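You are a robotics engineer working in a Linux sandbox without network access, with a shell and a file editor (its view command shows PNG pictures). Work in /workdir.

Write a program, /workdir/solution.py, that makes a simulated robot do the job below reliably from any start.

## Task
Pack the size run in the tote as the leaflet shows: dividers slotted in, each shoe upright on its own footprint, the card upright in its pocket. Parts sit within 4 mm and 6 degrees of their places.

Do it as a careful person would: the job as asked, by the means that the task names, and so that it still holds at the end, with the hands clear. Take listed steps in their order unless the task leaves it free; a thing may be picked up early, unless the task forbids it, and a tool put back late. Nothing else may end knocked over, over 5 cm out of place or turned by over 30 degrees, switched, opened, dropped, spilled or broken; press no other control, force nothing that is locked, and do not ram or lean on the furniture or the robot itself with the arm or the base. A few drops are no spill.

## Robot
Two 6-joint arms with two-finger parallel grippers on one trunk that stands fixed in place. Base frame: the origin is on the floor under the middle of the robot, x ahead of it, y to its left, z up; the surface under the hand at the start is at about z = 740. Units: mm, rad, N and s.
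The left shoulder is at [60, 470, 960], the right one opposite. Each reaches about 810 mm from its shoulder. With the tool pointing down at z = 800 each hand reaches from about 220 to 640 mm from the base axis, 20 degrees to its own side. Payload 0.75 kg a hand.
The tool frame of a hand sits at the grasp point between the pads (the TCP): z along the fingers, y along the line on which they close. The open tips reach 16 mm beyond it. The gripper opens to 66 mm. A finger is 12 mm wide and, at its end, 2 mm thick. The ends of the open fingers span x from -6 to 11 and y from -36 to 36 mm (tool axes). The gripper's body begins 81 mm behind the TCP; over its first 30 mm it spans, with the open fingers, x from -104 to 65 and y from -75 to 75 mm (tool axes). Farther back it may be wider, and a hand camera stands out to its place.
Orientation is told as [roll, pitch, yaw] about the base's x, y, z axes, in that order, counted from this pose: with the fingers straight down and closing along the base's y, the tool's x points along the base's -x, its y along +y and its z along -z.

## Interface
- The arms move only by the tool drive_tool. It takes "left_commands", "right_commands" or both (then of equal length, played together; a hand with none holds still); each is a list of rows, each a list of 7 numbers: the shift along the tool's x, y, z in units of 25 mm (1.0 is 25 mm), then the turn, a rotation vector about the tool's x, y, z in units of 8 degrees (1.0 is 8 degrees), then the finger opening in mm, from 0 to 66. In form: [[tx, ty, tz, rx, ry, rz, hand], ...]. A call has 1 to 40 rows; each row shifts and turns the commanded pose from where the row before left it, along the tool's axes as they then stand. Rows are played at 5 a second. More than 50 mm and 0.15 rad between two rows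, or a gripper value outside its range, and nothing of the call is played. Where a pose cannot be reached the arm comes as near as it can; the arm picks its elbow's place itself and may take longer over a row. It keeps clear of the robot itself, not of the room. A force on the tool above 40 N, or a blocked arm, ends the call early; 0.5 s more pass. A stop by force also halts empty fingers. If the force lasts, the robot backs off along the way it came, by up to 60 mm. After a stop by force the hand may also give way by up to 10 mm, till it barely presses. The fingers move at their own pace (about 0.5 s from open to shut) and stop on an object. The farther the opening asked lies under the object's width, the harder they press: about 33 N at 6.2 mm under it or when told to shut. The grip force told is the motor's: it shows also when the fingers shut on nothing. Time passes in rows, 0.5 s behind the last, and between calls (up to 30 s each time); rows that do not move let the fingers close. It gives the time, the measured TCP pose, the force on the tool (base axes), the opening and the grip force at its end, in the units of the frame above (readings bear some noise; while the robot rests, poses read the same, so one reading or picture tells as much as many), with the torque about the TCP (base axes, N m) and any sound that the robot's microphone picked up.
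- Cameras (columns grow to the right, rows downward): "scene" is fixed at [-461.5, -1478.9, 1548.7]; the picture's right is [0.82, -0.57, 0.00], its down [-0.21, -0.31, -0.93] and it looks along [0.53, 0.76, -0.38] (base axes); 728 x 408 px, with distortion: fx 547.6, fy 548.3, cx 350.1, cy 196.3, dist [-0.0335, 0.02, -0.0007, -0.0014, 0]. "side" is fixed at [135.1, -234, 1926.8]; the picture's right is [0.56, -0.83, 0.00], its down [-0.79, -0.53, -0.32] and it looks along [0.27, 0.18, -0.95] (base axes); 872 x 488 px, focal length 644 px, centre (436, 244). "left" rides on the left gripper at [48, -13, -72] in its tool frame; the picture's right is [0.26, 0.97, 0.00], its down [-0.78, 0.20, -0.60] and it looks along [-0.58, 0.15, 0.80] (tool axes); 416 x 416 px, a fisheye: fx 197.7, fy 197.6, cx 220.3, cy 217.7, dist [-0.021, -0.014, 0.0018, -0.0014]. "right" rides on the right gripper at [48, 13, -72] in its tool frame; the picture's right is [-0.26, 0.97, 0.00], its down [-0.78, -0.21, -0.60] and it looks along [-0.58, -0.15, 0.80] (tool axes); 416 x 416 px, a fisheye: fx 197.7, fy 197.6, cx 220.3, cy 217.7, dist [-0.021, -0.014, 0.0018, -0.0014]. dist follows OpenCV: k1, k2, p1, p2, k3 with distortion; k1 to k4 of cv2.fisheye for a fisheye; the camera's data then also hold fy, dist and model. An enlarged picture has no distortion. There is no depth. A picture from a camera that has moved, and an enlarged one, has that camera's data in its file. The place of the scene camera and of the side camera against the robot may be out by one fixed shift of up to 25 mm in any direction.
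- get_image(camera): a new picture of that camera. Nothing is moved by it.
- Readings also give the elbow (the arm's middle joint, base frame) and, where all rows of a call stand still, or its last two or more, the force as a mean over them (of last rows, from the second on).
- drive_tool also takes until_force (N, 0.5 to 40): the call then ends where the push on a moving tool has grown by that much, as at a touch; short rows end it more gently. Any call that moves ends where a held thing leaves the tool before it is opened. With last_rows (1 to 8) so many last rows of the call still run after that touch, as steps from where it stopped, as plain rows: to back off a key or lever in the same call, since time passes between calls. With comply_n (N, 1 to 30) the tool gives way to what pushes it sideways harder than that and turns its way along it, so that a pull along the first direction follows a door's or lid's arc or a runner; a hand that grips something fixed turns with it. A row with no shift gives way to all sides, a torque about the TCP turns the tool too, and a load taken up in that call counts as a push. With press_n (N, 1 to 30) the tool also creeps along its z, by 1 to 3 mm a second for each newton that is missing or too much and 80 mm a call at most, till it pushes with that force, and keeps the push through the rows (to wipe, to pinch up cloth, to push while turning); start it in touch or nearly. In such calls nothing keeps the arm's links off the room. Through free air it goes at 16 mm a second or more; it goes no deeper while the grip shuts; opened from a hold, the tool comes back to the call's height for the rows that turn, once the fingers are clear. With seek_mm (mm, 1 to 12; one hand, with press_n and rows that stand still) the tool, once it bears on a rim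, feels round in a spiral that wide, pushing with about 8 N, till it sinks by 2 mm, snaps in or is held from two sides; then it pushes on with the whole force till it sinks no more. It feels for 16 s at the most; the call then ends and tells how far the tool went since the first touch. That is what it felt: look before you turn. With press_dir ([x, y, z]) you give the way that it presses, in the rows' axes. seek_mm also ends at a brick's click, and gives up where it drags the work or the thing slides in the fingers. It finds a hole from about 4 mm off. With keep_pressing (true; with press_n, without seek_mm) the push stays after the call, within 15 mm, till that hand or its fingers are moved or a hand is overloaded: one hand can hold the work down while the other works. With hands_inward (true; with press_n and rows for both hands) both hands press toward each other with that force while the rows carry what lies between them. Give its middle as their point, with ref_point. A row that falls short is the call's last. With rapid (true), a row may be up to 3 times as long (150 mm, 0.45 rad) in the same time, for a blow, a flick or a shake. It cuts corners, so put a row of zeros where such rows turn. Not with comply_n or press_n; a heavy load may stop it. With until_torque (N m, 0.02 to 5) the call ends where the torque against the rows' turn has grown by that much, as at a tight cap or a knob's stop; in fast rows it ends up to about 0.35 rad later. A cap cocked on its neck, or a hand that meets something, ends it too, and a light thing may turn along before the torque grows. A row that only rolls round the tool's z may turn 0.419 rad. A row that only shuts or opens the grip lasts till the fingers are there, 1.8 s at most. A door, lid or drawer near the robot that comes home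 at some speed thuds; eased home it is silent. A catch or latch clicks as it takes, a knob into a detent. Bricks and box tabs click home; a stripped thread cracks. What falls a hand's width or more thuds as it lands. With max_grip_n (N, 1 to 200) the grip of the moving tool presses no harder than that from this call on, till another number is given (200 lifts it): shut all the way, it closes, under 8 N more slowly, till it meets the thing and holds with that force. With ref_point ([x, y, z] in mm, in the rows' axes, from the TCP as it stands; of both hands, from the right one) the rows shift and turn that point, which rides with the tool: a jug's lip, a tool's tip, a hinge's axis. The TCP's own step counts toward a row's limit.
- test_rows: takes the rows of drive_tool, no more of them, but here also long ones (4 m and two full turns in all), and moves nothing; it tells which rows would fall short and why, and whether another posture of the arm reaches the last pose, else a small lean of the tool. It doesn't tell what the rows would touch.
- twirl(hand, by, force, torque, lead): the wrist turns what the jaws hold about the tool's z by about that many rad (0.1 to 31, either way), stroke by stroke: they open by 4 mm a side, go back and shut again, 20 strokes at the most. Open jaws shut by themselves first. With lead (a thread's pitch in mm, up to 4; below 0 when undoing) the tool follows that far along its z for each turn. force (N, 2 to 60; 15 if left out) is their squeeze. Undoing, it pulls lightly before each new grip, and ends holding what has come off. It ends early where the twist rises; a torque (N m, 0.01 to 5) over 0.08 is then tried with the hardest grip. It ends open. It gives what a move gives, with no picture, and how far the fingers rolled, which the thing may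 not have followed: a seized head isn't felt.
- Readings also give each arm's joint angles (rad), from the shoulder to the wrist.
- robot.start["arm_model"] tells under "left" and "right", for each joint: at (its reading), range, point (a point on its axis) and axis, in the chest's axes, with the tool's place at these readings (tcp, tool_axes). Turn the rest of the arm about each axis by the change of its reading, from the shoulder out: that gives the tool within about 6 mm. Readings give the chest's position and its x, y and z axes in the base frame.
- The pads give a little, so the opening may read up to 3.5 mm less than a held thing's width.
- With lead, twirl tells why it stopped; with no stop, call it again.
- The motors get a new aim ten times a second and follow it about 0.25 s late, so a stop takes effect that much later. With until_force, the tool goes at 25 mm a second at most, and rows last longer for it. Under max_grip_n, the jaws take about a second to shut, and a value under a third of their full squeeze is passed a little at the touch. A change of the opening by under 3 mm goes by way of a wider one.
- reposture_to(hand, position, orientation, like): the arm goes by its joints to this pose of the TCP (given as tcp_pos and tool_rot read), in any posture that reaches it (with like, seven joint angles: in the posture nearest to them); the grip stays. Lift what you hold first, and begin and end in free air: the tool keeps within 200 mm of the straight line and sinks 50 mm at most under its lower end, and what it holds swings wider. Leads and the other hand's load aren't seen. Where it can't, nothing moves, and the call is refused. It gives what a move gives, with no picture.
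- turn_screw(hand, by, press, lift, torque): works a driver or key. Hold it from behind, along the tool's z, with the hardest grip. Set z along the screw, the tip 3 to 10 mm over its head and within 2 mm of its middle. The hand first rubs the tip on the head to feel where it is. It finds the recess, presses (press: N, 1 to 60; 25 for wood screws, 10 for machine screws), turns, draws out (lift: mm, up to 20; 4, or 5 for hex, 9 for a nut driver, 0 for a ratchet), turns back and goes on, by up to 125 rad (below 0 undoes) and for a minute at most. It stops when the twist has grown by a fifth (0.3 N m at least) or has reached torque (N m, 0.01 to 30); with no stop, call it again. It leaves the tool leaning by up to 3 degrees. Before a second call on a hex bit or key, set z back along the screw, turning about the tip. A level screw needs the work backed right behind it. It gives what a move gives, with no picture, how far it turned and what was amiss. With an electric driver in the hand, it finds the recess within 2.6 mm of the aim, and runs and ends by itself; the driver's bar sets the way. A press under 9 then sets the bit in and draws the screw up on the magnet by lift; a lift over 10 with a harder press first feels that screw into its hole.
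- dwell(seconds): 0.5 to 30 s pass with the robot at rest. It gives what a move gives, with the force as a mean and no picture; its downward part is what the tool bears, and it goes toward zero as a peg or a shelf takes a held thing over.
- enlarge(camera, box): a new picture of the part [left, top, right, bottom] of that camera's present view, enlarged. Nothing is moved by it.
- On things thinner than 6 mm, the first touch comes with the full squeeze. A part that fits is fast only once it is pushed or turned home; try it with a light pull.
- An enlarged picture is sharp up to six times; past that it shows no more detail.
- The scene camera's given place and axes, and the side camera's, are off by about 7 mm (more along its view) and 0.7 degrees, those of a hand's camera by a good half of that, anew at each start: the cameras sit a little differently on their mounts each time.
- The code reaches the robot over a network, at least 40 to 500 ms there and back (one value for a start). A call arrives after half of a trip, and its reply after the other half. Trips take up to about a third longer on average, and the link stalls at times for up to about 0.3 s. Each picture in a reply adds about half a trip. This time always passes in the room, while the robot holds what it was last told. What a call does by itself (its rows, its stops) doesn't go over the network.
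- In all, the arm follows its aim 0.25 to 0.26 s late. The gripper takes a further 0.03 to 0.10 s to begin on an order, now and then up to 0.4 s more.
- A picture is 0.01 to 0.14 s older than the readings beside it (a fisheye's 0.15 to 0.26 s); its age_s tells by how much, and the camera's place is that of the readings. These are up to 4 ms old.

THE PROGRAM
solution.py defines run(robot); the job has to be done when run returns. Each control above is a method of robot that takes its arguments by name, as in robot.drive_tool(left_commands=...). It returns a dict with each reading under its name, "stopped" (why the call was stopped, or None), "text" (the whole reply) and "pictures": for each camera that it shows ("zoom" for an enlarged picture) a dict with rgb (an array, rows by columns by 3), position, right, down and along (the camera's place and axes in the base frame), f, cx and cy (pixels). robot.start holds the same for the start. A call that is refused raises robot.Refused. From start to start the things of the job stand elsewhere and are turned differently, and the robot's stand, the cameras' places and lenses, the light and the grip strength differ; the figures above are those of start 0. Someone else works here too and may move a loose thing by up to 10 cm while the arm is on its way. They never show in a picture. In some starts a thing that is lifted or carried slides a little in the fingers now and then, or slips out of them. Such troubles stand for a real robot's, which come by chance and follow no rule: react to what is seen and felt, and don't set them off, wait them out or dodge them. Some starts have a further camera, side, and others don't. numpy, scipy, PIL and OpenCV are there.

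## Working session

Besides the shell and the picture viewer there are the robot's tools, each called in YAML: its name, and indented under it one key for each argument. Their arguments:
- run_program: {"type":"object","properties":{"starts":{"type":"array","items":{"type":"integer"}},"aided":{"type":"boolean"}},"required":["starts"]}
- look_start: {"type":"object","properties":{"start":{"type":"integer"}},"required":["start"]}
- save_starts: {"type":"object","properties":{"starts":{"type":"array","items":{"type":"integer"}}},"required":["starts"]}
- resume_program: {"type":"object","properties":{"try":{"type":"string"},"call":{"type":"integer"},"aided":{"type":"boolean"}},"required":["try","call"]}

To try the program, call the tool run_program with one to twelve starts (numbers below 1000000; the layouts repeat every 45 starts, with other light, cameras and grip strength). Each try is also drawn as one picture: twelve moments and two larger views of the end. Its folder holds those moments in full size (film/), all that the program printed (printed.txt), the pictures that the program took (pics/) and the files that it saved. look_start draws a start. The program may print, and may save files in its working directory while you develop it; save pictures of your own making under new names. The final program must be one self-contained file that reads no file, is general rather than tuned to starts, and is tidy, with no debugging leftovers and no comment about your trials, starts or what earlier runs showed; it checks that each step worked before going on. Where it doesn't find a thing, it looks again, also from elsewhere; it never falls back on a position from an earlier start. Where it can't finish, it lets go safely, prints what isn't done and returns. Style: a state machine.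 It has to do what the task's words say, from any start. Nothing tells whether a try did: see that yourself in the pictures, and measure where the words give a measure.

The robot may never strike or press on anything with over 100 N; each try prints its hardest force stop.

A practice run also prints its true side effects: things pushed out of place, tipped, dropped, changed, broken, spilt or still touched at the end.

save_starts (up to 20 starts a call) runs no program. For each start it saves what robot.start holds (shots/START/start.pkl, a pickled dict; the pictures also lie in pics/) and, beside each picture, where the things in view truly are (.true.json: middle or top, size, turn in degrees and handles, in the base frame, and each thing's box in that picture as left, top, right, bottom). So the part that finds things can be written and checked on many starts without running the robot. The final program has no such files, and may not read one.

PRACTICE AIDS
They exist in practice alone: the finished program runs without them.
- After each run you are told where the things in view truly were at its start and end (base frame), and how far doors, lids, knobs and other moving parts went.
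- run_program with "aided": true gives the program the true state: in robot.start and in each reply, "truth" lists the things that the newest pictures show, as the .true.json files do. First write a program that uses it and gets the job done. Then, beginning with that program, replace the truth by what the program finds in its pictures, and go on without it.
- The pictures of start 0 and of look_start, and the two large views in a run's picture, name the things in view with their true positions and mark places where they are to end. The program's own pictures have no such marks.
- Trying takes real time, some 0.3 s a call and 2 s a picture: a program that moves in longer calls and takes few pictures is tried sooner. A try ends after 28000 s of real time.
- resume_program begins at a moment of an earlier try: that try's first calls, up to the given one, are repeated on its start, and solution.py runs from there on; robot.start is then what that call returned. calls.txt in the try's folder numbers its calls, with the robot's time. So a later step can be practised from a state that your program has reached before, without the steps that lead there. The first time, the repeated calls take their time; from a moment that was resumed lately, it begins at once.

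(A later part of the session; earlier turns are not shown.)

run_program:
  starts: [40,41,42,38,85,86,82,79]
  aided: true

```text
start 40: the program ran to its end; ended at 2287 s after 1353 calls; force stops 0; side effects: none; picture: runs/037_start40/film.png
truly, at the start (base frame, mm): brown divider middle [640.0, 269.0, 776.0], turned 2.0 degrees; brown divider middle [639.0, 305.0, 776.0], turned 2.0 degrees; brown divider middle [638.0, 341.0, 776.0], turned 2.0 degrees; white divider middle [636.0, 377.0, 776.0], turned 2.0 degrees; pink shoe middle [411.0, -271.0, 771.0], turned -90.0 degrees; pink shoe middle [648.0, -178.0, 771.0], turned 98.0 degrees; yellow shoe middle [431.0, 473.0, 773.0], turned -103.0 degrees; yellow shoe middle [602.0, -383.0, 773.0], turned -102.0 degrees; green shoe middle [451.0, -189.0, 775.0], turned -96.0 degrees; green shoe middle [633.0, -276.0, 775.0], turned 84.0 degrees; red shoe middle [449.0, -420.0, 778.0], turned 172.0 degrees; red shoe middle [638.0, 530.0, 777.0], turned 178.0 degrees; size run card middle [388.0, 271.0, 776.0], turned -69.0 degrees; shoe strap middle [449.0, -428.0, 796.0], turned to -0.0 degrees (shut 0.0, open 110.0); shoe strap middle [439.0, 472.0, 790.0], turned to -0.0 degrees (shut 0.0, open 110.0); card stand middle [387.0, 270.0, 751.0], turned -69.0 degrees
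truly, at the end (base frame, mm): brown divider middle [544.0, -29.0, 774.0], turned 0.0 degrees; brown divider middle [543.0, 52.0, 774.0], turned 0.0 degrees; brown divider middle [542.0, 134.0, 774.0], turned 0.0 degrees; white divider middle [543.0, 52.0, 774.0], turned -90.0 degrees; pink shoe middle [457.0, 175.0, 775.0], turned -91.0 degrees; pink shoe middle [456.0, 95.0, 775.0], turned -90.0 degrees; yellow shoe middle [457.0, 13.0, 777.0], turned -90.0 degrees; yellow shoe middle [457.0, -70.0, 777.0], turned -90.0 degrees; green shoe middle [629.0, 175.0, 779.0], turned -90.0 degrees; green shoe middle [628.0, 93.0, 779.0], turned -90.0 degrees; red shoe middle [630.0, 11.0, 781.0], turned -90.0 degrees; red shoe middle [628.0, -67.0, 781.0], turned -90.0 degrees; size run card middle [365.0, 53.0, 800.0], turned -89.0 degrees; card stand middle [386.0, 271.0, 751.0], turned -69.0 degrees; shoe strap middle [464.0, 175.0, 790.0], turned to -0.0 degrees (shut 0.0, open 110.0); divider stand middle [638.0, 324.0, 752.0], turned -88.0 degrees
truly, parts that move: shoe strap turns from 0 (shut) to 110 (open) degrees: -0 at the start, -0 to -0 on the way, -0 at the end; shoe strap turns from 0 (shut) to 110 (open) degrees: -0 at the start, -0 to -0 on the way, -0 at the end; shoe strap turns from 0 (shut) to 110 (open) degrees: -0 at the start, -0 to -0 on the way, -0 at the end; shoe strap turns from 0 (shut) to 110 (open) degrees: -0 at the start, -0 to -0 on the way, -0 at the end; shoe strap turns from 0 (shut) to 110 (open) degrees: -0 at the start, -0 to -0 on the way, -0 at the end; shoe strap turns from 0 (shut) to 110 (open) degrees: -0 at the start, -0 to -0 on the way, -0 at the end; shoe strap turns from 0 (shut) to 110 (open) degrees: -0 at the start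, -0 to -0 on the way, -0 at the end; shoe strap turns from 0 (shut) to 110 (open) degrees: -0 at the start, -0 to -0 on the way, -0 at the end
The tote is packed.

start 41: the program ran to its end; ended at 2734 s after 1500 calls; force stops 1, the hardest at 47 N; side effects: none; picture: runs/037_start41/film.png
truly, at the start (base frame, mm): brown divider middle [442.0, 265.0, 776.0], turned -2.0 degrees; brown divider middle [443.0, 301.0, 776.0], turned -2.0 degrees; brown divider middle [445.0, 337.0, 776.0], turned -2.0 degrees; white divider middle [446.0, 373.0, 776.0], turned -2.0 degrees; pink shoe middle [299.0, -281.0, 771.0], turned -93.0 degrees; pink shoe middle [506.0, -159.0, 771.0], turned -91.0 degrees; yellow shoe middle [342.0, 491.0, 773.0], turned -172.0 degrees; yellow shoe middle [512.0, -399.0, 773.0], turned -102.0 degrees; green shoe middle [309.0, -161.0, 775.0], turned -90.0 degrees; green shoe middle [483.0, -270.0, 775.0], turned 88.0 degrees; red shoe middle [324.0, -431.0, 778.0], turned -60.0 degrees; red shoe middle [490.0, 562.0, 777.0], turned -52.0 degrees; size run card middle [231.0, 335.0, 776.0], turned -103.0 degrees; grooved tote middle [391.0, 50.0, 776.0], turned -90.0 degrees; shoe strap middle [343.0, 483.0, 790.0], turned to -0.0 degrees (shut 0.0, open 110.0); shoe strap middle [317.0, -161.0, 793.0], turned to -0.0 degrees (shut 0.0, open 110.0)
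truly, at the end (base frame, mm): brown divider middle [400.0, 16.0, 774.0], turned -3.0 degrees; brown divider middle [403.0, 96.0, 774.0], turned -3.0 degrees; brown divider middle [407.0, 177.0, 774.0], turned -3.0 degrees; white divider middle [404.0, 97.0, 774.0], turned -93.0 degrees; pink shoe middle [323.0, 222.0, 775.0], turned -93.0 degrees; pink shoe middle [317.0, 141.0, 775.0], turned -92.0 degrees; yellow shoe middle [314.0, 60.0, 777.0], turned -91.0 degrees; yellow shoe middle [323.0, -25.0, 777.0], turned -76.0 degrees; green shoe middle [497.0, 212.0, 779.0], turned -94.0 degrees; green shoe middle [492.0, 131.0, 779.0], turned -94.0 degrees; red shoe middle [324.0, -431.0, 778.0], turned -60.0 degrees; red shoe middle [491.0, 562.0, 777.0], turned -52.0 degrees; size run card middle [231.0, 335.0, 776.0], turned -103.0 degrees; shoe strap middle [327.0, -8.0, 805.0], turned to 37.5 degrees (shut 0.0, open 110.0); shoe strap middle [321.0, 60.0, 794.0], turned to -0.0 degrees (shut 0.0, open 110.0); grooved tote middle [400.0, 97.0, 776.0], turned -93.0 degrees
truly, parts that move: shoe strap turns from 0 (shut) to 110 (open) degrees: -0 at the start, -0 to -0 on the way, -0 at the end; shoe strap turns from 0 (shut) to 110 (open) degrees: -0 at the start, -0 to -0 on the way, -0 at the end; shoe strap turns from 0 (shut) to 110 (open) degrees: -0 at the start, -0 to -0 on the way, -0 at the end; shoe strap turns from 0 (shut) to 110 (open) degrees: -0 at the start, -0 to -0 on the way, -0 at the end; shoe strap turns from 0 (shut) to 110 (open) degrees: -0 at the start, -0 to -0 on the way, -0 at the end; shoe strap turns from 0 (shut) to 110 (open) degrees: -0 at the start, -0 to -0 on the way, -0 at the end; shoe strap turns from 0 (shut) to 110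 (open) degrees: -0 at the start, -0 to -0 on the way, -0 at the end; shoe strap turns from 0 (shut) to 110 (open) degrees: -0 at the start, -0 to -0 on the way, -0 at the end
Not packed: left red shoe, right red shoe, card

start 42: the program ran to its end; ended at 1567 s after 1139 calls; force stops 0; side effects: none; picture: runs/037_start42/film.png
truly, at the start (base frame, mm): brown divider middle [580.0, 217.0, 776.0], turned -1.0 degrees; brown divider middle [580.0, 253.0, 776.0], turned -1.0 degrees; brown divider middle [581.0, 289.0, 776.0], turned -1.0 degrees; white divider middle [581.0, 325.0, 776.0], turned -1.0 degrees; pink shoe middle [407.0, -340.0, 771.0], turned -108.0 degrees; pink shoe middle [569.0, -236.0, 771.0], turned -99.0 degrees; yellow shoe middle [408.0, 430.0, 773.0], turned 160.0 degrees; yellow shoe middle [556.0, -495.0, 773.0], turned 38.0 degrees; green shoe middle [364.0, -228.0, 775.0], turned -82.0 degrees; green shoe middle [585.0, -343.0, 775.0], turned 92.0 degrees; red shoe middle [411.0, -505.0, 778.0], turned -160.0 degrees; red shoe middle [671.0, 490.0, 777.0], turned -25.0 degrees; size run card middle [353.0, 242.0, 776.0], turned -108.0 degrees; shoe strap middle [414.0, -513.0, 796.0], turned to -0.0 degrees (shut 0.0, open 110.0); shoe strap middle [405.0, 423.0, 790.0], turned to -0.0 degrees (shut 0.0, open 110.0); shoe strap middle [551.0, -489.0, 790.0], turned to -0.0 degrees (shut 0.0, open 110.0)
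truly, at the end (base frame, mm): brown divider middle [493.0, -80.0, 774.0], turned 0.0 degrees; brown divider middle [493.0, 0.0, 774.0], turned 0.0 degrees; brown divider middle [494.0, 83.0, 774.0], turned 0.0 degrees; white divider middle [494.0, 1.0, 774.0], turned -90.0 degrees; pink shoe middle [407.0, 122.0, 775.0], turned -92.0 degrees; pink shoe middle [407.0, 43.0, 775.0], turned -90.0 degrees; yellow shoe middle [406.0, -39.0, 777.0], turned -91.0 degrees; yellow shoe middle [407.0, -121.0, 777.0], turned -90.0 degrees; green shoe middle [582.0, 123.0, 779.0], turned -91.0 degrees; green shoe middle [578.0, 41.0, 779.0], turned -90.0 degrees; red shoe middle [580.0, -39.0, 781.0], turned -90.0 degrees; red shoe middle [579.0, -121.0, 781.0], turned -90.0 degrees; size run card middle [317.0, 0.0, 800.0], turned 90.0 degrees; card stand middle [351.0, 242.0, 751.0], turned -108.0 degrees; shoe strap middle [415.0, -121.0, 794.0], turned to -0.0 degrees (shut 0.0, open 110.0); divider stand middle [581.0, 271.0, 752.0], turned -91.0 degrees
truly, parts that move: shoe strap turns from 0 (shut) to 110 (open) degrees: -0 at the start, -0 to -0 on the way, -0 at the end; shoe strap turns from 0 (shut) to 110 (open) degrees: -0 at the start, -0 to -0 on the way, -0 at the end; shoe strap turns from 0 (shut) to 110 (open) degrees: -0 at the start, -0 to -0 on the way, -0 at the end; shoe strap turns from 0 (shut) to 110 (open) degrees: -0 at the start, -0 to -0 on the way, -0 at the end; shoe strap turns from 0 (shut) to 110 (open) degrees: -0 at the start, -0 to -0 on the way, -0 at the end; shoe strap turns from 0 (shut) to 110 (open) degrees: -0 at the start, -0 to -0 on the way, -0 at the end; shoe strap turns from 0 (shut) to 110 (open) degrees: -0 at the start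, -0 to -0 on the way, -0 at the end; shoe strap turns from 0 (shut) to 110 (open) degrees: -0 at the start, -0 to -0 on the way, -0 at the end
The tote is packed.

start 38: the program ran to its end; ended at 1815 s after 1139 calls; force stops 0; side effects: none; picture: runs/037_start38/film.png
truly, at the start (base frame, mm): brown divider middle [612.0, 153.0, 776.0], turned -1.0 degrees; brown divider middle [613.0, 189.0, 776.0], turned -1.0 degrees; brown divider middle [613.0, 225.0, 776.0], turned -1.0 degrees; white divider middle [614.0, 261.0, 776.0], turned -1.0 degrees; pink shoe middle [446.0, -403.0, 771.0], turned -105.0 degrees; pink shoe middle [595.0, -289.0, 771.0], turned -88.0 degrees; yellow shoe middle [415.0, 360.0, 773.0], turned 178.0 degrees; yellow shoe middle [626.0, -551.0, 773.0], turned -92.0 degrees; green shoe middle [409.0, -291.0, 775.0], turned -90.0 degrees; green shoe middle [630.0, -381.0, 775.0], turned -82.0 degrees; red shoe middle [421.0, -571.0, 778.0], turned 111.0 degrees; red shoe middle [690.0, 415.0, 777.0], turned 37.0 degrees; size run card middle [367.0, 204.0, 776.0], turned -99.0 degrees; card stand middle [366.0, 204.0, 751.0], turned -99.0 degrees; shoe strap middle [415.0, 353.0, 790.0], turned to -0.0 degrees (shut 0.0, open 110.0); shoe strap middle [416.0, -291.0, 793.0], turned to -0.0 degrees (shut 0.0, open 110.0)
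truly, at the end (base frame, mm): brown divider middle [544.0, -128.0, 774.0], turned 180.0 degrees; brown divider middle [544.0, -46.0, 774.0], turned 0.0 degrees; brown divider middle [543.0, 35.0, 774.0], turned 0.0 degrees; white divider middle [544.0, -46.0, 774.0], turned -90.0 degrees; pink shoe middle [456.0, 74.0, 775.0], turned -90.0 degrees; pink shoe middle [457.0, -5.0, 775.0], turned -89.0 degrees; yellow shoe middle [456.0, -85.0, 777.0], turned -90.0 degrees; yellow shoe middle [457.0, -167.0, 777.0], turned -90.0 degrees; green shoe middle [630.0, 76.0, 779.0], turned -90.0 degrees; green shoe middle [630.0, -5.0, 779.0], turned -89.0 degrees; red shoe middle [630.0, -86.0, 781.0], turned -90.0 degrees; red shoe middle [630.0, -167.0, 781.0], turned -89.0 degrees; size run card middle [367.0, -46.0, 800.0], turned 90.0 degrees; shoe strap middle [464.0, -167.0, 794.0], turned to -0.0 degrees (shut 0.0, open 110.0); card stand middle [365.0, 205.0, 751.0], turned -98.0 degrees; shoe strap middle [464.0, -85.0, 794.0], turned to -0.0 degrees (shut 0.0, open 110.0)
truly, parts that move: shoe strap turns from 0 (shut) to 110 (open) degrees: -0 at the start, -0 to -0 on the way, -0 at the end; shoe strap turns from 0 (shut) to 110 (open) degrees: -0 at the start, -0 to -0 on the way, -0 at the end; shoe strap turns from 0 (shut) to 110 (open) degrees: -0 at the start, -0 to -0 on the way, -0 at the end; shoe strap turns from 0 (shut) to 110 (open) degrees: -0 at the start, -0 to -0 on the way, -0 at the end; shoe strap turns from 0 (shut) to 110 (open) degrees: -0 at the start, -0 to -0 on the way, -0 at the end; shoe strap turns from 0 (shut) to 110 (open) degrees: -0 at the start, -0 to -0 on the way, -0 at the end; shoe strap turns from 0 (shut) to 110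 (open) degrees: -0 at the start, -0 to -0 on the way, -0 at the end; shoe strap turns from 0 (shut) to 110 (open) degrees: -0 at the start, -0 to -0 on the way, -0 at the end
The tote is packed.

start 85: the program ran to its end; ended at 1869 s after 1316 calls; force stops 0; side effects: none; picture: runs/037_start85/film.png
truly, at the start (base frame, mm): brown divider middle [640.0, 269.0, 776.0], turned 2.0 degrees; brown divider middle [639.0, 305.0, 776.0], turned 2.0 degrees; brown divider middle [638.0, 341.0, 776.0], turned 2.0 degrees; white divider middle [636.0, 377.0, 776.0], turned 2.0 degrees; pink shoe middle [411.0, -271.0, 771.0], turned -90.0 degrees; pink shoe middle [648.0, -178.0, 771.0], turned 98.0 degrees; yellow shoe middle [431.0, 473.0, 773.0], turned -103.0 degrees; yellow shoe middle [602.0, -383.0, 773.0], turned -102.0 degrees; green shoe middle [451.0, -189.0, 775.0], turned -96.0 degrees; green shoe middle [633.0, -276.0, 775.0], turned 84.0 degrees; red shoe middle [449.0, -420.0, 778.0], turned 172.0 degrees; red shoe middle [638.0, 530.0, 777.0], turned 178.0 degrees; size run card middle [388.0, 271.0, 776.0], turned -69.0 degrees; shoe strap middle [459.0, -189.0, 793.0], turned to -0.0 degrees (shut 0.0, open 110.0); grooved tote middle [542.0, 50.0, 776.0], turned -90.0 degrees; card stand middle [387.0, 270.0, 751.0], turned -69.0 degrees
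truly, at the end (base frame, mm): brown divider middle [545.0, -31.0, 774.0], turned 0.0 degrees; brown divider middle [544.0, 50.0, 774.0], turned 0.0 degrees; brown divider middle [544.0, 131.0, 774.0], turned 0.0 degrees; white divider middle [545.0, 50.0, 774.0], turned -90.0 degrees; pink shoe middle [457.0, 171.0, 775.0], turned -90.0 degrees; pink shoe middle [458.0, 91.0, 775.0], turned -90.0 degrees; yellow shoe middle [459.0, 9.0, 777.0], turned -91.0 degrees; yellow shoe middle [459.0, -71.0, 777.0], turned -89.0 degrees; green shoe middle [631.0, 173.0, 779.0], turned -90.0 degrees; green shoe middle [629.0, 92.0, 779.0], turned -89.0 degrees; red shoe middle [629.0, 12.0, 781.0], turned -90.0 degrees; red shoe middle [632.0, -69.0, 781.0], turned -90.0 degrees; size run card middle [368.0, 48.0, 800.0], turned 91.0 degrees; card stand middle [387.0, 272.0, 751.0], turned -68.0 degrees; shoe strap middle [464.0, 171.0, 790.0], turned to -0.0 degrees (shut 0.0, open 110.0); divider stand middle [638.0, 324.0, 752.0], turned -88.0 degrees
truly, parts that move: shoe strap turns from 0 (shut) to 110 (open) degrees: -0 at the start, -0 to -0 on the way, -0 at the end; shoe strap turns from 0 (shut) to 110 (open) degrees: -0 at the start, -0 to -0 on the way, -0 at the end; shoe strap turns from 0 (shut) to 110 (open) degrees: -0 at the start, -0 to -0 on the way, -0 at the end; shoe strap turns from 0 (shut) to 110 (open) degrees: -0 at the start, -0 to -0 on the way, -0 at the end; shoe strap turns from 0 (shut) to 110 (open) degrees: -0 at the start, -0 to -0 on the way, -0 at the end; shoe strap turns from 0 (shut) to 110 (open) degrees: -0 at the start, -0 to -0 on the way, -0 at the end; shoe strap turns from 0 (shut) to 110 (open) degrees: -0 at the start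, -0 to -0 on the way, -0 at the end; shoe strap turns from 0 (shut) to 110 (open) degrees: -0 at the start, -0 to -0 on the way, -0 at the end
The tote is packed.

start 86: the program ran to its end; ended at 1397 s after 966 calls; force stops 0; side effects: none; picture: runs/037_start86/film.png
truly, at the start (base frame, mm): brown divider middle [442.0, 265.0, 776.0], turned -2.0 degrees; brown divider middle [443.0, 301.0, 776.0], turned -2.0 degrees; brown divider middle [445.0, 337.0, 776.0], turned -2.0 degrees; white divider middle [446.0, 373.0, 776.0], turned -2.0 degrees; pink shoe middle [299.0, -281.0, 771.0], turned -93.0 degrees; pink shoe middle [506.0, -159.0, 771.0], turned -91.0 degrees; yellow shoe middle [342.0, 491.0, 773.0], turned -172.0 degrees; yellow shoe middle [512.0, -399.0, 773.0], turned -102.0 degrees; green shoe middle [309.0, -161.0, 775.0], turned -90.0 degrees; green shoe middle [483.0, -270.0, 775.0], turned 88.0 degrees; red shoe middle [324.0, -431.0, 778.0], turned -60.0 degrees; red shoe middle [490.0, 562.0, 777.0], turned -52.0 degrees; size run card middle [231.0, 335.0, 776.0], turned -103.0 degrees; grooved tote middle [391.0, 50.0, 776.0], turned -90.0 degrees; shoe strap middle [343.0, 483.0, 790.0], turned to -0.0 degrees (shut 0.0, open 110.0); shoe strap middle [317.0, -161.0, 793.0], turned to -0.0 degrees (shut 0.0, open 110.0)
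truly, at the end (base frame, mm): brown divider middle [394.0, -31.0, 774.0], turned 0.0 degrees; brown divider middle [395.0, 50.0, 774.0], turned 0.0 degrees; brown divider middle [395.0, 131.0, 774.0], turned 0.0 degrees; white divider middle [394.0, 50.0, 774.0], turned -90.0 degrees; pink shoe middle [308.0, 171.0, 775.0], turned -91.0 degrees; pink shoe middle [307.0, 90.0, 775.0], turned -89.0 degrees; yellow shoe middle [309.0, 9.0, 777.0], turned -90.0 degrees; yellow shoe middle [309.0, -72.0, 777.0], turned -90.0 degrees; green shoe middle [480.0, 171.0, 779.0], turned -90.0 degrees; green shoe middle [480.0, 91.0, 779.0], turned -90.0 degrees; red shoe middle [481.0, 11.0, 781.0], turned -90.0 degrees; red shoe middle [480.0, -72.0, 781.0], turned -89.0 degrees; size run card middle [216.0, 48.0, 800.0], turned -90.0 degrees; divider stand middle [444.0, 320.0, 752.0], turned -93.0 degrees; card stand middle [231.0, 335.0, 751.0], turned -104.0 degrees; shoe strap middle [315.0, 171.0, 790.0], turned to -0.0 degrees (shut 0.0, open 110.0)
truly, parts that move: shoe strap turns from 0 (shut) to 110 (open) degrees: -0 at the start, -0 to -0 on the way, -0 at the end; shoe strap turns from 0 (shut) to 110 (open) degrees: -0 at the start, -0 to -0 on the way, -0 at the end; shoe strap turns from 0 (shut) to 110 (open) degrees: -0 at the start, -0 to -0 on the way, -0 at the end; shoe strap turns from 0 (shut) to 110 (open) degrees: -0 at the start, -0 to -0 on the way, -0 at the end; shoe strap turns from 0 (shut) to 110 (open) degrees: -0 at the start, -0 to -0 on the way, -0 at the end; shoe strap turns from 0 (shut) to 110 (open) degrees: -0 at the start, -0 to -0 on the way, -0 at the end; shoe strap turns from 0 (shut) to 110 (open) degrees: -0 at the start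, -0 to -0 on the way, -0 at the end; shoe strap turns from 0 (shut) to 110 (open) degrees: -0 at the start, -0 to -0 on the way, -0 at the end
The tote is packed.

start 82: the program ran to its end; ended at 2061 s after 1371 calls; force stops 0; side effects: none; picture: runs/037_start82/film.png
truly, at the start (base frame, mm): brown divider middle [612.0, 268.0, 776.0], turned -1.0 degrees; brown divider middle [612.0, 304.0, 776.0], turned -1.0 degrees; brown divider middle [613.0, 340.0, 776.0], turned -1.0 degrees; white divider middle [613.0, 376.0, 776.0], turned -1.0 degrees; pink shoe middle [421.0, -285.0, 771.0], turned -70.0 degrees; pink shoe middle [576.0, -212.0, 771.0], turned 169.0 degrees; yellow shoe middle [405.0, 484.0, 773.0], turned -8.0 degrees; yellow shoe middle [550.0, -413.0, 773.0], turned 1.0 degrees; green shoe middle [420.0, -179.0, 775.0], turned -90.0 degrees; green shoe middle [681.0, -308.0, 775.0], turned -16.0 degrees; red shoe middle [417.0, -401.0, 778.0], turned 86.0 degrees; red shoe middle [579.0, 514.0, 777.0], turned -83.0 degrees; size run card middle [393.0, 331.0, 776.0], turned -105.0 degrees; shoe strap middle [406.0, 492.0, 790.0], turned to -0.0 degrees (shut 0.0, open 110.0); shoe strap middle [428.0, -179.0, 793.0], turned to -0.0 degrees (shut 0.0, open 110.0); grooved tote middle [541.0, 50.0, 776.0], turned -90.0 degrees
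truly, at the end (base frame, mm): brown divider middle [544.0, -33.0, 774.0], turned 0.0 degrees; brown divider middle [542.0, 48.0, 774.0], turned 0.0 degrees; brown divider middle [542.0, 129.0, 774.0], turned 0.0 degrees; white divider middle [542.0, 49.0, 774.0], turned -90.0 degrees; pink shoe middle [456.0, 169.0, 775.0], turned -90.0 degrees; pink shoe middle [457.0, 88.0, 775.0], turned -90.0 degrees; yellow shoe middle [457.0, 8.0, 777.0], turned -89.0 degrees; yellow shoe middle [458.0, -74.0, 777.0], turned -89.0 degrees; green shoe middle [628.0, 170.0, 779.0], turned -90.0 degrees; green shoe middle [629.0, 89.0, 779.0], turned -90.0 degrees; red shoe middle [627.0, 8.0, 781.0], turned -90.0 degrees; red shoe middle [630.0, -71.0, 781.0], turned -90.0 degrees; size run card middle [366.0, 47.0, 800.0], turned 91.0 degrees; card stand middle [397.0, 330.0, 751.0], turned -105.0 degrees; shoe strap middle [463.0, 169.0, 790.0], turned to -0.0 degrees (shut 0.0, open 110.0); divider stand middle [612.0, 322.0, 752.0], turned -91.0 degrees
truly, parts that move: shoe strap turns from 0 (shut) to 110 (open) degrees: -0 at the start, -0 to -0 on the way, -0 at the end; shoe strap turns from 0 (shut) to 110 (open) degrees: -0 at the start, -0 to -0 on the way, -0 at the end; shoe strap turns from 0 (shut) to 110 (open) degrees: -0 at the start, -0 to -0 on the way, -0 at the end; shoe strap turns from 0 (shut) to 110 (open) degrees: -0 at the start, -0 to -0 on the way, -0 at the end; shoe strap turns from 0 (shut) to 110 (open) degrees: -0 at the start, -0 to -0 on the way, -0 at the end; shoe strap turns from 0 (shut) to 110 (open) degrees: -0 at the start, -0 to -0 on the way, -0 at the end; shoe strap turns from 0 (shut) to 110 (open) degrees: -0 at the start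, -0 to -0 on the way, -0 at the end; shoe strap turns from 0 (shut) to 110 (open) degrees: -0 at the start, -0 to -0 on the way, -0 at the end
The tote is packed.

start 79: the program ran to its end; ended at 1389 s after 980 calls; force stops 0; side effects: none; picture: runs/037_start79/film.png
truly, at the start (base frame, mm): brown divider middle [462.0, 264.0, 776.0], turned -3.0 degrees; brown divider middle [465.0, 300.0, 776.0], turned -3.0 degrees; brown divider middle [467.0, 336.0, 776.0], turned -3.0 degrees; white divider middle [469.0, 372.0, 776.0], turned -3.0 degrees; pink shoe middle [286.0, -274.0, 771.0], turned -85.0 degrees; pink shoe middle [457.0, -188.0, 771.0], turned -78.0 degrees; yellow shoe middle [285.0, 483.0, 773.0], turned -57.0 degrees; yellow shoe middle [468.0, -470.0, 773.0], turned 17.0 degrees; green shoe middle [273.0, -191.0, 775.0], turned -88.0 degrees; green shoe middle [506.0, -295.0, 775.0], turned 82.0 degrees; red shoe middle [292.0, -378.0, 778.0], turned 78.0 degrees; red shoe middle [446.0, 515.0, 777.0], turned -167.0 degrees; size run card middle [223.0, 302.0, 776.0], turned -106.0 degrees; grooved tote middle [392.0, 50.0, 776.0], turned -90.0 degrees; shoe strap middle [447.0, 507.0, 796.0], turned to -0.0 degrees (shut 0.0, open 110.0); shoe strap middle [291.0, 488.0, 790.0], turned to -0.0 degrees (shut 0.0, open 110.0)
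truly, at the end (base frame, mm): brown divider middle [395.0, -33.0, 774.0], turned 0.0 degrees; brown divider middle [395.0, 49.0, 774.0], turned 0.0 degrees; brown divider middle [395.0, 130.0, 774.0], turned 0.0 degrees; white divider middle [395.0, 49.0, 774.0], turned 90.0 degrees; pink shoe middle [307.0, 170.0, 775.0], turned -89.0 degrees; pink shoe middle [309.0, 89.0, 775.0], turned -89.0 degrees; yellow shoe middle [307.0, 9.0, 777.0], turned -90.0 degrees; yellow shoe middle [308.0, -72.0, 777.0], turned -90.0 degrees; green shoe middle [480.0, 170.0, 779.0], turned -90.0 degrees; green shoe middle [481.0, 90.0, 779.0], turned -90.0 degrees; red shoe middle [480.0, 9.0, 781.0], turned -90.0 degrees; red shoe middle [481.0, -73.0, 781.0], turned -90.0 degrees; size run card middle [219.0, 48.0, 800.0], turned -90.0 degrees; divider stand middle [466.0, 318.0, 752.0], turned -93.0 degrees; card stand middle [225.0, 301.0, 751.0], turned -107.0 degrees; shoe strap middle [314.0, 170.0, 790.0], turned to -0.0 degrees (shut 0.0, open 110.0)
truly, parts that move: shoe strap turns from 0 (shut) to 110 (open) degrees: -0 at the start, -0 to -0 on the way, -0 at the end; shoe strap turns from 0 (shut) to 110 (open) degrees: -0 at the start, -0 to -0 on the way, -0 at the end; shoe strap turns from 0 (shut) to 110 (open) degrees: -0 at the start, -0 to -0 on the way, -0 at the end; shoe strap turns from 0 (shut) to 110 (open) degrees: -0 at the start, -0 to -0 on the way, -0 at the end; shoe strap turns from 0 (shut) to 110 (open) degrees: -0 at the start, -0 to -0 on the way, -0 at the end; shoe strap turns from 0 (shut) to 110 (open) degrees: -0 at the start, -0 to -0 on the way, -0 at the end; shoe strap turns from 0 (shut) to 110 (open) degrees: -0 at the start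, -0 to -0 on the way, -0 at the end; shoe strap turns from 0 (shut) to 110 (open) degrees: -0 at the start, -0 to -0 on the way, -0 at the end
The tote is packed.
```

```bash
cd /workdir; grep -E "TROUBLE" runs/037*/log.txt | cut -c10-170 | grep -v start41; echo; grep -n -E "TROUBLE|plan 0| lies " runs/037_start41/log.txt | cut -c1-190 | sed -n 5,70p
```

```text
start38/log.txt:968 1536s TROUBLE the left red shoe is not where it was  
start40/log.txt:158 287s TROUBLE the right divider has not gone into its slots  
start40/log.txt:188 322s TROUBLE the right divider has not gone into its slots  
start40/log.txt:221 361s TROUBLE the right divider has not gone into its slots  
start40/log.txt:722 1157s TROUBLE the right red shoe is not where it was  
start40/log.txt:1088 1827s TROUBLE the right arm was stopped: stopped in row 9 (right hand): the held thing left the tool; the commanded pose is now the measured
start42/log.txt:449 588s TROUBLE the right green shoe is not where it was  
start82/log.txt:1036 1554s TROUBLE the left hand meets something on its way down  
start82/log.txt:1179 1744s TROUBLE the left arm was stopped: stopped in row 9 (left hand): the held thing left the tool; the commanded pose is now the measured o
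start85/log.txt:376 476s TROUBLE the left green shoe is not where it was  
start86/log.txt:371 514s TROUBLE the left pink shoe is not where it was  

331:376 667s plan 0 left pink shoe [right at [-17.   0.  39.] pitch 0 roll 0 flip 0 w 40/40/61 -> [-87. -41.   4.] [-0.  0.  0.] ] 
381:426 758s plan 0 left pink shoe [left at [-17.   0.  43.] pitch 0 roll 0 flip 0 w 40/40/48 -> [-87. 122.   4.] [0. 0. 0.] ] 
420:467 836s plan 0 right pink shoe [right at [-17.   0.  43.] pitch 15 roll 4 flip 0 w 40/40/50 -> [-87.  41.   4.] [-0.  0.  0.] ] 
464:512 921s plan 0 left yellow shoe [left at [-18.   0.  42.] pitch 0 roll 0 flip 0 w 43/43/64 -> [-87. -41.   4.] [-0.  0.  0.] ] 
468:519 945s TROUBLE the left yellow shoe is not where it was  
482:534 971s   lies left red shoe 0.95 False est [ -70.4 -480.4   37.5] 30.5 0.0 true [ -70.5 -481.    38. ] 30.0 0 
485:534 971s plan 0 left yellow shoe [left at [-18.   0.  42.] pitch 0 roll 0 flip 0 w 43/43/64 -> [-87. -41.   4.] [-0.  0.  0.] ] 
531:581 1063s plan 0 right yellow shoe [right at [-18.   0.  42.] pitch 0 roll -4 flip 0 w 43/43/64 -> [ -87. -121.    4.] [-0.  0.  0.] ] 
572:624 1143s plan 0 left green shoe [right at [-19.   0.  50.] pitch 20 roll 4 flip 0 w 45/45/66 -> [ 87. -40.   4.] [-0.  0.  0.] ] 
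615:669 1219s plan 0 left green shoe [left at [-19.   0.  50.] pitch 20 roll 0 flip 0 w 45/45/53 -> [ 86. 121.   4.] [-0.  0.  0.] ] 
659:715 1300s plan 0 right green shoe [right at [-19.   0.  46.] pitch 20 roll 0 flip 1 w 45/45/66 -> [ 86. -41.   4.] [-0.  0.  0.] ] 
702:761 1388s plan 0 right green shoe [left at [-19.   0.  46.] pitch 20 roll 0 flip 0 w 45/45/53 -> [86. 40.  4.] [-0.  0.  0.] ] 
742:803 1462s plan 0 left red shoe [right at [-20.   0.  49.] pitch 25 roll 0 flip 1 w 48/48/66 -> [ 86. -40.   4.] [0. 0. 0.] ] 
824:851 1533s TROUBLE the right hand meets something on its way down  
831:858 1545s plan 0 left red shoe [right at [-20.   0.  49.] pitch 25 roll 0 flip 0 w 48/48/66 -> [ 86. -40.   4.] [0. 0. 0.] ] 
834:861 1554s TROUBLE the left red shoe is not where it was  
841:867 1567s plan 0 left red shoe [right at [-20.   0.  53.] pitch 25 roll 4 flip 0 w 48/48/66 -> [ 86. -40.   4.] [0. 0. 0.] ] 
1265:1186 2122s TROUBLE the right hand meets something on its way down  
1273:1192 2129s plan 0 left red shoe [right at [-20.   0.  53.] pitch 35 roll 0 flip 0 w 48/48/66 -> [ 86. -40.   4.] [0. 0. 0.] ] 
1694:1466 2674s TROUBLE the right arm was stopped: stopped in row 14 (right hand): the force on the tool passed its limit at 47 N (the readings are from after the stop); the commanded pose i
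1696:1466 2674s TROUBLE row 1 steps farther than a row can; nothing moved Traceback (most recent call last):
1721:1466 2674s TROUBLE row 1 steps farther than a row can; nothing moved Traceback (most recent call last):
1746:1466 2674s TROUBLE row 1 steps farther than a row can; nothing moved Traceback (most recent call last):
1771:1466 2674s TROUBLE row 1 steps farther than a row can; nothing moved Traceback (most recent call last):
1796:1466 2674s TROUBLE row 1 steps farther than a row can; nothing moved Traceback (most recent call last):
1821:1466 2674s TROUBLE row 1 steps farther than a row can; nothing moved Traceback (most recent call last):
1846:1466 2674s TROUBLE row 1 steps farther than a row can; nothing moved Traceback (most recent call last):
1871:1466 2674s TROUBLE row 1 steps farther than a row can; nothing moved Traceback (most recent call last):
1896:1466 2674s TROUBLE row 1 steps farther than a row can; nothing moved Traceback (most recent call last):
1921:1466 2674s TROUBLE row 1 steps farther than a row can; nothing moved Traceback (most recent call last):
1946:1466 2674s TROUBLE row 1 steps farther than a row can; nothing moved Traceback (most recent call last):
1971:1466 2674s TROUBLE row 1 steps farther than a row can; nothing moved Traceback (most recent call last):
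1996:1466 2674s TROUBLE row 1 steps farther than a row can; nothing moved Traceback (most recent call last):
2021:1466 2674s TROUBLE row 1 steps farther than a row can; nothing moved Traceback (most recent call last):
2046:1466 2674s TROUBLE row 1 steps farther than a row can; nothing moved Traceback (most recent call last):
2071:1466 2674s TROUBLE row 1 steps farther than a row can; nothing moved Traceback (most recent call last):
```

```bash
cat /tmp/d1.txt | grep -v 's  $' | cut -c1-250;  wc -l /tmp/d1.txt
```

```text
42 0 legs 39 310s FAIL 
23 /tmp/d1.txt
```

```bash
cd /workdir; sed -n '742,772p;815,880p' runs/037_start41/log.txt | cut -c1-230; sed -n '1686,1720p' runs/037_start41/log.txt | cut -c1-260
```

```text
803 1462s plan 0 left red shoe [right at [-20.   0.  49.] pitch 25 roll 0 flip 1 w 48/48/66 -> [ 86. -40.   4.] [0. 0. 0.] ] 
803 1462s == pick left red shoe 
807 1479s   refit left red shoe 0.93 151 [-1.57 -0.65 -0.43  0.41  0.83 -0.59] est [ -71.4 -481.4   37.1] 29.9 0.9 true [ -70.5 -482.    38. ] 30.0 0 [v122]
810 1483s   refit left red shoe 0.9 177 [ 0.08 -0.03  0.23  0.44  0.04  0.13] est [ -71.3 -481.7   37.3] 30.0 1.2 true [ -70.5 -482.    38. ] 30.0 0 [v123]
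812 1486s     lower 35 stray 1.1 lag 0.0 [ 0.2 -0.5  1.7] 65.8 
813 1487s     lower 27 stray 2.0 lag 2.7 [ 2.  -1.4  2.9] 65.8 
814 1488s    ! right hand out of reach, approached as far as the arm can: row 1 (row 1: the arm would meet the robot's body; short by 8.0 mm and 0.0 rad) 
814 1488s     lower 19 stray 1.3 lag 8.7 [3.2 0.3 0. ] 65.8 
815 1490s    ! right hand out of reach, approached as far as the arm can: row 1 (row 1: the arm would meet the robot's body; short by 5.0 mm and 0.0 rad) 
815 1490s     lower 19 stray 1.3 lag 9.4 [ 2.2 -0.2  0.1] 65.8 
816 1491s    ! right hand out of reach, approached as far as the arm can: row 1 (row 1: the arm would meet the robot's body; short by 5.0 mm and 0.017 rad) 
816 1491s     lower 19 stray 1.2 lag 9.4 [2.3 0.4 0.6] 65.8 
817 1492s    ! right hand out of reach, approached as far as the arm can: row 1 (row 1: the arm would meet the robot's body; short by 6.0 mm and 0.017 rad) 
817 1492s     lower 19 stray 1.2 lag 9.4 [ 2.1 -1.   0.7] 65.8 
818 1493s    ! right hand out of reach, approached as far as the arm can: row 1 (row 1: the arm would meet the robot's body; short by 6.0 mm and 0.017 rad) 
818 1493s     lower 19 stray 1.2 lag 9.4 [2.2 0.3 1.3] 65.8 
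819 1494s    ! right hand out of reach, approached as far as the arm can: row 1 (row 1: the arm would meet the robot's body; short by 6.0 mm and 0.017 rad) 
819 1494s     lower 19 stray 1.3 lag 9.4 [ 2.1 -0.8  0.8] 65.8 
820 1496s    ! right hand out of reach, approached as far as the arm can: row 1 (row 1: the arm would meet the robot's body; short by 7.0 mm and 0.017 rad) 
820 1496s     lower 19 stray 1.3 lag 9.4 [ 2.2 -0.6  1.3] 65.8 
821 1497s    ! right hand out of reach, approached as far as the arm can: row 1 (row 1: the arm would meet the robot's body; short by 7.0 mm and 0.017 rad) 
821 1497s     lower 19 stray 1.3 lag 9.4 [ 2.2 -0.3  1.9] 65.8 
822 1498s    ! right hand out of reach, approached as far as the arm can: row 1 (row 1: the arm would meet the robot's body; short by 7.0 mm and 0.017 rad) 
822 1498s     lower 19 stray 1.3 lag 9.4 [3.4 0.9 0.5] 65.8 
823 1499s    ! right hand out of reach, approached as far as the arm can: row 1 (row 1: the arm would meet the robot's body; short by 9.0 mm and 0.017 rad) 
823 1499s     lower 19 stray 1.3 lag 9.4 [1.8 0.2 0.2] 65.8 
824 1501s    ! right hand out of reach, approached as far as the arm can: row 1 (row 1: the arm would meet the robot's body; short by 9.0 mm and 0.035 rad) 
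824 1501s     lower 19 stray 1.3 lag 9.4 [ 2.5 -0.7  1.7] 65.8 
825 1502s    ! right hand out of reach, approached as far as the arm can: row 1 (row 1: the arm would meet the robot's body; short by 8.0 mm and 0.035 rad) 
825 1502s     lower 19 stray 1.3 lag 9.4 [ 2.3 -0.7  1.6] 65.8 
826 1503s    ! right hand out of reach, approached as far as the arm can: row 1 (row 1: the arm would meet the robot's body; short by 9.0 mm and 0.035 rad) 
847 1528s     lower 19 stray 1.5 lag 9.4 [ 1.7 -1.   0.4] 65.8 
848 1530s    ! right hand out of reach, approached as far as the arm can: row 1 (row 1: the arm would meet the robot's body; short by 9.0 mm and 0.035 rad) 
848 1530s     lower 19 stray 1.5 lag 9.4 [ 2.4 -0.5  1.6] 65.8 
849 1531s    ! right hand out of reach, approached as far as the arm can: row 1 (row 1: the arm would meet the robot's body; short by 8.0 mm and 0.035 rad) 
849 1531s     lower 19 stray 1.5 lag 9.4 [ 2.  -0.6  1.5] 65.8 
850 1532s    ! right hand out of reach, approached as far as the arm can: row 1 (row 1: the arm would meet the robot's body; short by 8.0 mm and 0.035 rad) 
850 1532s     lower 19 stray 1.5 lag 9.4 [3.2 0.2 0.7] 65.8 
851 1533s    ! right hand out of reach, approached as far as the arm can: row 1 (row 1: the arm would meet the robot's body; short by 7.0 mm and 0.035 rad) 
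851 1533s     lower 19 stray 1.5 lag 9.4 [ 2.8 -0.2  0.6] 65.8 
851 1533s TROUBLE the right hand meets something on its way down  
851 1533s == recover left red shoe 
852 1535s == survey None 
853 1538s    ! right hand out of reach, approached as far as the arm can: row 9 (row 9: joint 4 at its end (1 is at the shoulder); short by 34.0 mm and 0.14 rad) 
858 1545s survey [v124]
858 1545s == tell_feet None 
858 1545s == plan None 
858 1545s plan 0 left red shoe [right at [-20.   0.  49.] pitch 25 roll 0 flip 0 w 48/48/66 -> [ 86. -40.   4.] [0. 0. 0.] ] 
858 1545s == pick left red shoe 
861 1554s   refit left red shoe 0.0 0 [0. 0. 0. 0. 0. 0.] est [ -71.3 -481.7   37.3] 30.0 1.2 true [ -70.5 -482.    38. ] 30.0 0 [v125]
861 1554s TROUBLE the left red shoe is not where it was  
861 1554s == recover left red shoe 
861 1554s == survey None 
867 1567s survey [v126]
867 1567s find 3 [ -40. -464.   30.] [(0.97, 0.84), (0.91, 0.79), (0.28, 0.16), (0.17, 0.12), (0.16, 0.1), (0.14, 0.08), (0.14, 0.1), (0.12, 0.07)] 116 [ -70.24 -480.59   -1.25] 30.1 [v127]
867 1567s == tell_feet None 
867 1567s == plan None 
867 1567s plan 0 left red shoe [right at [-20.   0.  53.] pitch 25 roll 4 flip 0 w 48/48/66 -> [ 86. -40.   4.] [0. 0. 0.] ] 
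867 1567s == pick left red shoe 
870 1578s   refit left red shoe 1.0 25 [-0.08 -1.22  1.75  0.2  -0.04  0.11] est [ -70.5 -481.8   38. ] 30.2 0.2 true [ -70.5 -482.    38. ] 30.0 0 [v128]
873 1584s   refit left red shoe 0.94 85 [-0.99 -0.05 -0.72 -0.25  0.32 -0.23] est [ -71.3 -481.7   37.3] 30.0 0.2 true [ -70.5 -482.    38. ] 30.0 0 [v129]
875 1590s     settle 60.7 111.4 [-0.4  1.4 -3.9] 
876 1592s     settle 55.6 108.4 [-1.2 -0.6 -2.3] 
877 1594s     settle 54.9 108.8 [-0.2 -0.4 -3.9] 
878 1597s     settle 51.0 105.6 [ 2.3 -0.7  0.2] 
879 1599s     settle 52.7 100.3 [-2.5 -0.9  0.6] 
880 1601s     lower 91 stray 83.7 lag 14.0 [-0.3  1.1 -3.7] 65.8 
881 1604s     settle 122.9 114.7 [-0.3 -0.5 -5. ] 
882 1607s     settle 102.0 96.5 [ 1.1 -0.7  0.2] 
883 1610s     settle 73.9 89.9 [ 3.  -0.7  1. ] 
884 1613s     settle 50.0 93.4 [ 3.7 -0.9 -1.1] 
885 1615s     settle 35.4 99.6 [ 0.7 -0.7  2. ] 
886 1617s     lower 90 stray 40.0 lag 6.5 [ 0.6 -0.8  3.2] 65.8 
887 1618s     settle 23.5 105.4 [-2.8 -1.1 -0.8] 
888 1620s     settle 20.0 105.1 [ 0.7 -1.2  2.6] 
889 1621s     settle 18.6 104.0 [ 0.4 -0.1  2.1] 
890 1623s     settle 13.7 101.7 [ 1.9 -0.1  2.1] 
891 1624s     settle 10.1 101.6 [-3.3  0.3 -0.6] 
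892 1626s     lower 92 stray 6.4 lag 4.7 [ 1.1 -1.2  1.9] 65.8 
893 1627s     settle 9.8 99.1 [-2.9  1.2 -1.3] 
894 1628s     settle 10.5 97.8 [-3.1  1.4 -1.1] 
895 1629s     settle 8.8 96.0 [-2.9  0.2 -1.2] 
896 1630s     settle 8.8 94.4 [-2.6  0.4 -1.4] 
897 1632s     settle 6.8 94.4 [-3.2  0.9 -0.7] 
898 1633s     lower 85 stray 20.8 lag -0.1 [0.8 0.6 2.8] 65.8 
899 1634s     settle 17.8 86.1 [ 1.9 -1.2  1.3] 
900 1636s     settle 15.7 88.9 [-4.1  0.9  0.9] 
901 1637s     settle 14.0 88.5 [-4.3  0.8  0.4] 
902 1639s     settle 10.3 89.2 [-2.8  0.1 -1.2] 
903 1640s     settle 8.8 88.3 [-2.7  0.2  0.3] 
904 1641s     lower 79 stray 7.0 lag 0.6 [ 1.5 -0.3  0.9] 65.8 
905 1643s     settle 6.1 80.7 [-3.2  0.6 -1.4] 
906 1644s     settle 4.8 80.9 [-2.3  0.4 -0.1] 
907 1645s     settle 4.3 79.8 [-3.6 -0.4  0.7] 
908 1646s     settle 5.1 79.4 [-0.2  0.1 -2.4] 
909 1648s     settle 7.1 78.2 [ 0.4 -0.1 -4.4] 
910 1649s     lower 68 stray 12.4 lag 4.1 [1.  0.3 0.7] 65.8 
1459 2647s     settle 687.2 377.5 [  1.2 -12.3   0.8] 
1460 2649s    ! right hand out of reach, approached as far as the arm can: row 2 (row 2: joint 2 at its end (1 is at the shoulder); short by 29.0 mm and 0.087 rad) 
1461 2650s    ! right hand out of reach, approached as far as the arm can: row 2 (row 2: joint 2 at its end (1 is at the shoulder); short by 16.0 mm and 0.035 rad) 
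1462 2652s     settle 664.6 325.6 [-0.2 15.6 -4.5] 
1463 2660s    ! right hand out of reach, approached as far as the arm can: row 34 (row 34: joint 5 at its end (1 is at the shoulder); short by 4.0 mm and 0.052 rad) 
1464 2661s    ! right hand out of reach, approached as far as the arm can: row 1 (row 1: joint 5 at its end (1 is at the shoulder); short by 5.0 mm and 0.105 rad) 
1465 2670s     lower 316 stray 342.4 lag -150.5 [0.7 1.1 0.9] 65.8 
1466 2674s    ! right hand out of reach, approached as far as the arm can: row 13 (row 13: the arm would meet the robot's body; short by 6.0 mm and 0.052 rad) | stopped in row 14 (right hand): the force on the tool passed its limit at 47 N (the readings are fr
1466 2674s TROUBLE the right arm was stopped: stopped in row 14 (right hand): the force on the tool passed its limit at 47 N (the readings are from after the stop); the commanded pose is now the measured one  
1466 2674s == recover left red shoe 
1466 2674s TROUBLE row 1 steps farther than a row can; nothing moved Traceback (most recent call last):
  File "solution.py", line 1680, in run
    state = state()
  File "solution.py", line 2063, in recover
    arm.rise(bench.headroom)
    ~~~~~~~~^^^^^^^^^^^^^^^^
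  File "solution.py", line 1032, in rise
    self.slide(shift(z=lack + 5) @ self.tool, pace=20)
    ~~~~~~~~~~^^^^^^^^^^^^^^^^^^^^^^^^^^^^^^^^^^^^^^^^
  File "solution.py", line 939, in slide
    return self.follow(path, **options)
           ~~~~~~~~~~~^^^^^^^^^^^^^^^^^
  File "solution.py", line 922, in follow
    reply = self.robot.drive_tool(**{self.side + "_commands": rows})
  File "solution.py", line 2134, in f
    t=time.time(); r=getattr(s.r,n)(**k); _ST['calls']+=1; _ST['t']=r.get('t',_ST['t']); _ST['truth']=r.get('truth'); _ST['sim']=_ST.get('sim',0)+time.time()-t
                     ~~~~~~~~~~~~~~^^^^^
           ~~~~~~~~~~~~^^
Refused: row 1 steps farther than a row can; nothing moved
 
1466 2674s == recover left red shoe 
```

```bash
cd /workdir; for d in runs/02[4-9]* runs/03*; do [ -f $d/log.txt ] && n=$(grep -c "out of reach" $d/log.txt) && [ $n -gt 0 ] && echo "$d $n $(grep 'out of reach' $d/log.txt | head -2 | sed 's/hand out of reach, approached as far as the arm can//' | cut -c1-170 | tr '\n' ' ')"; done; cat runs/03[1237]*/log.txt | grep '   ! ' | grep -v "out of reach" | sed 's/^[0-9]* [0-9]*s//; s/[0-9.]\+/N/g' | cut -c1-200 | sort | uniq -c | sort -rn | head -20
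```

```text
runs/024_start53 1 2093 2868s    ! right : row 2 (row 2: joint 6 at its end (1 is at the shoulder); short by 8.0 mm and 0.017 rad)  
runs/024_start59 1 1180 2121s    ! left : row 1 (row 1: joint 5 at its end (1 is at the shoulder); short by 7.0 mm and 0.0 rad)  
runs/037_start41 465 814 1488s    ! right : row 1 (row 1: the arm would meet the robot's body; short by 8.0 mm and 0.0 rad)  815 1490s    ! right : row 1 (row 1: the arm would meet the robot's body; short by 5.0 mm and 0.0 rad)  
      9     ! stopped in row N (right hand): the held thing left the tool; the commanded pose is now the measured one 
      8     ! stopped in row N (left hand): the held thing left the tool; the commanded pose is now the measured one 
      3     ! heard: thud 
```

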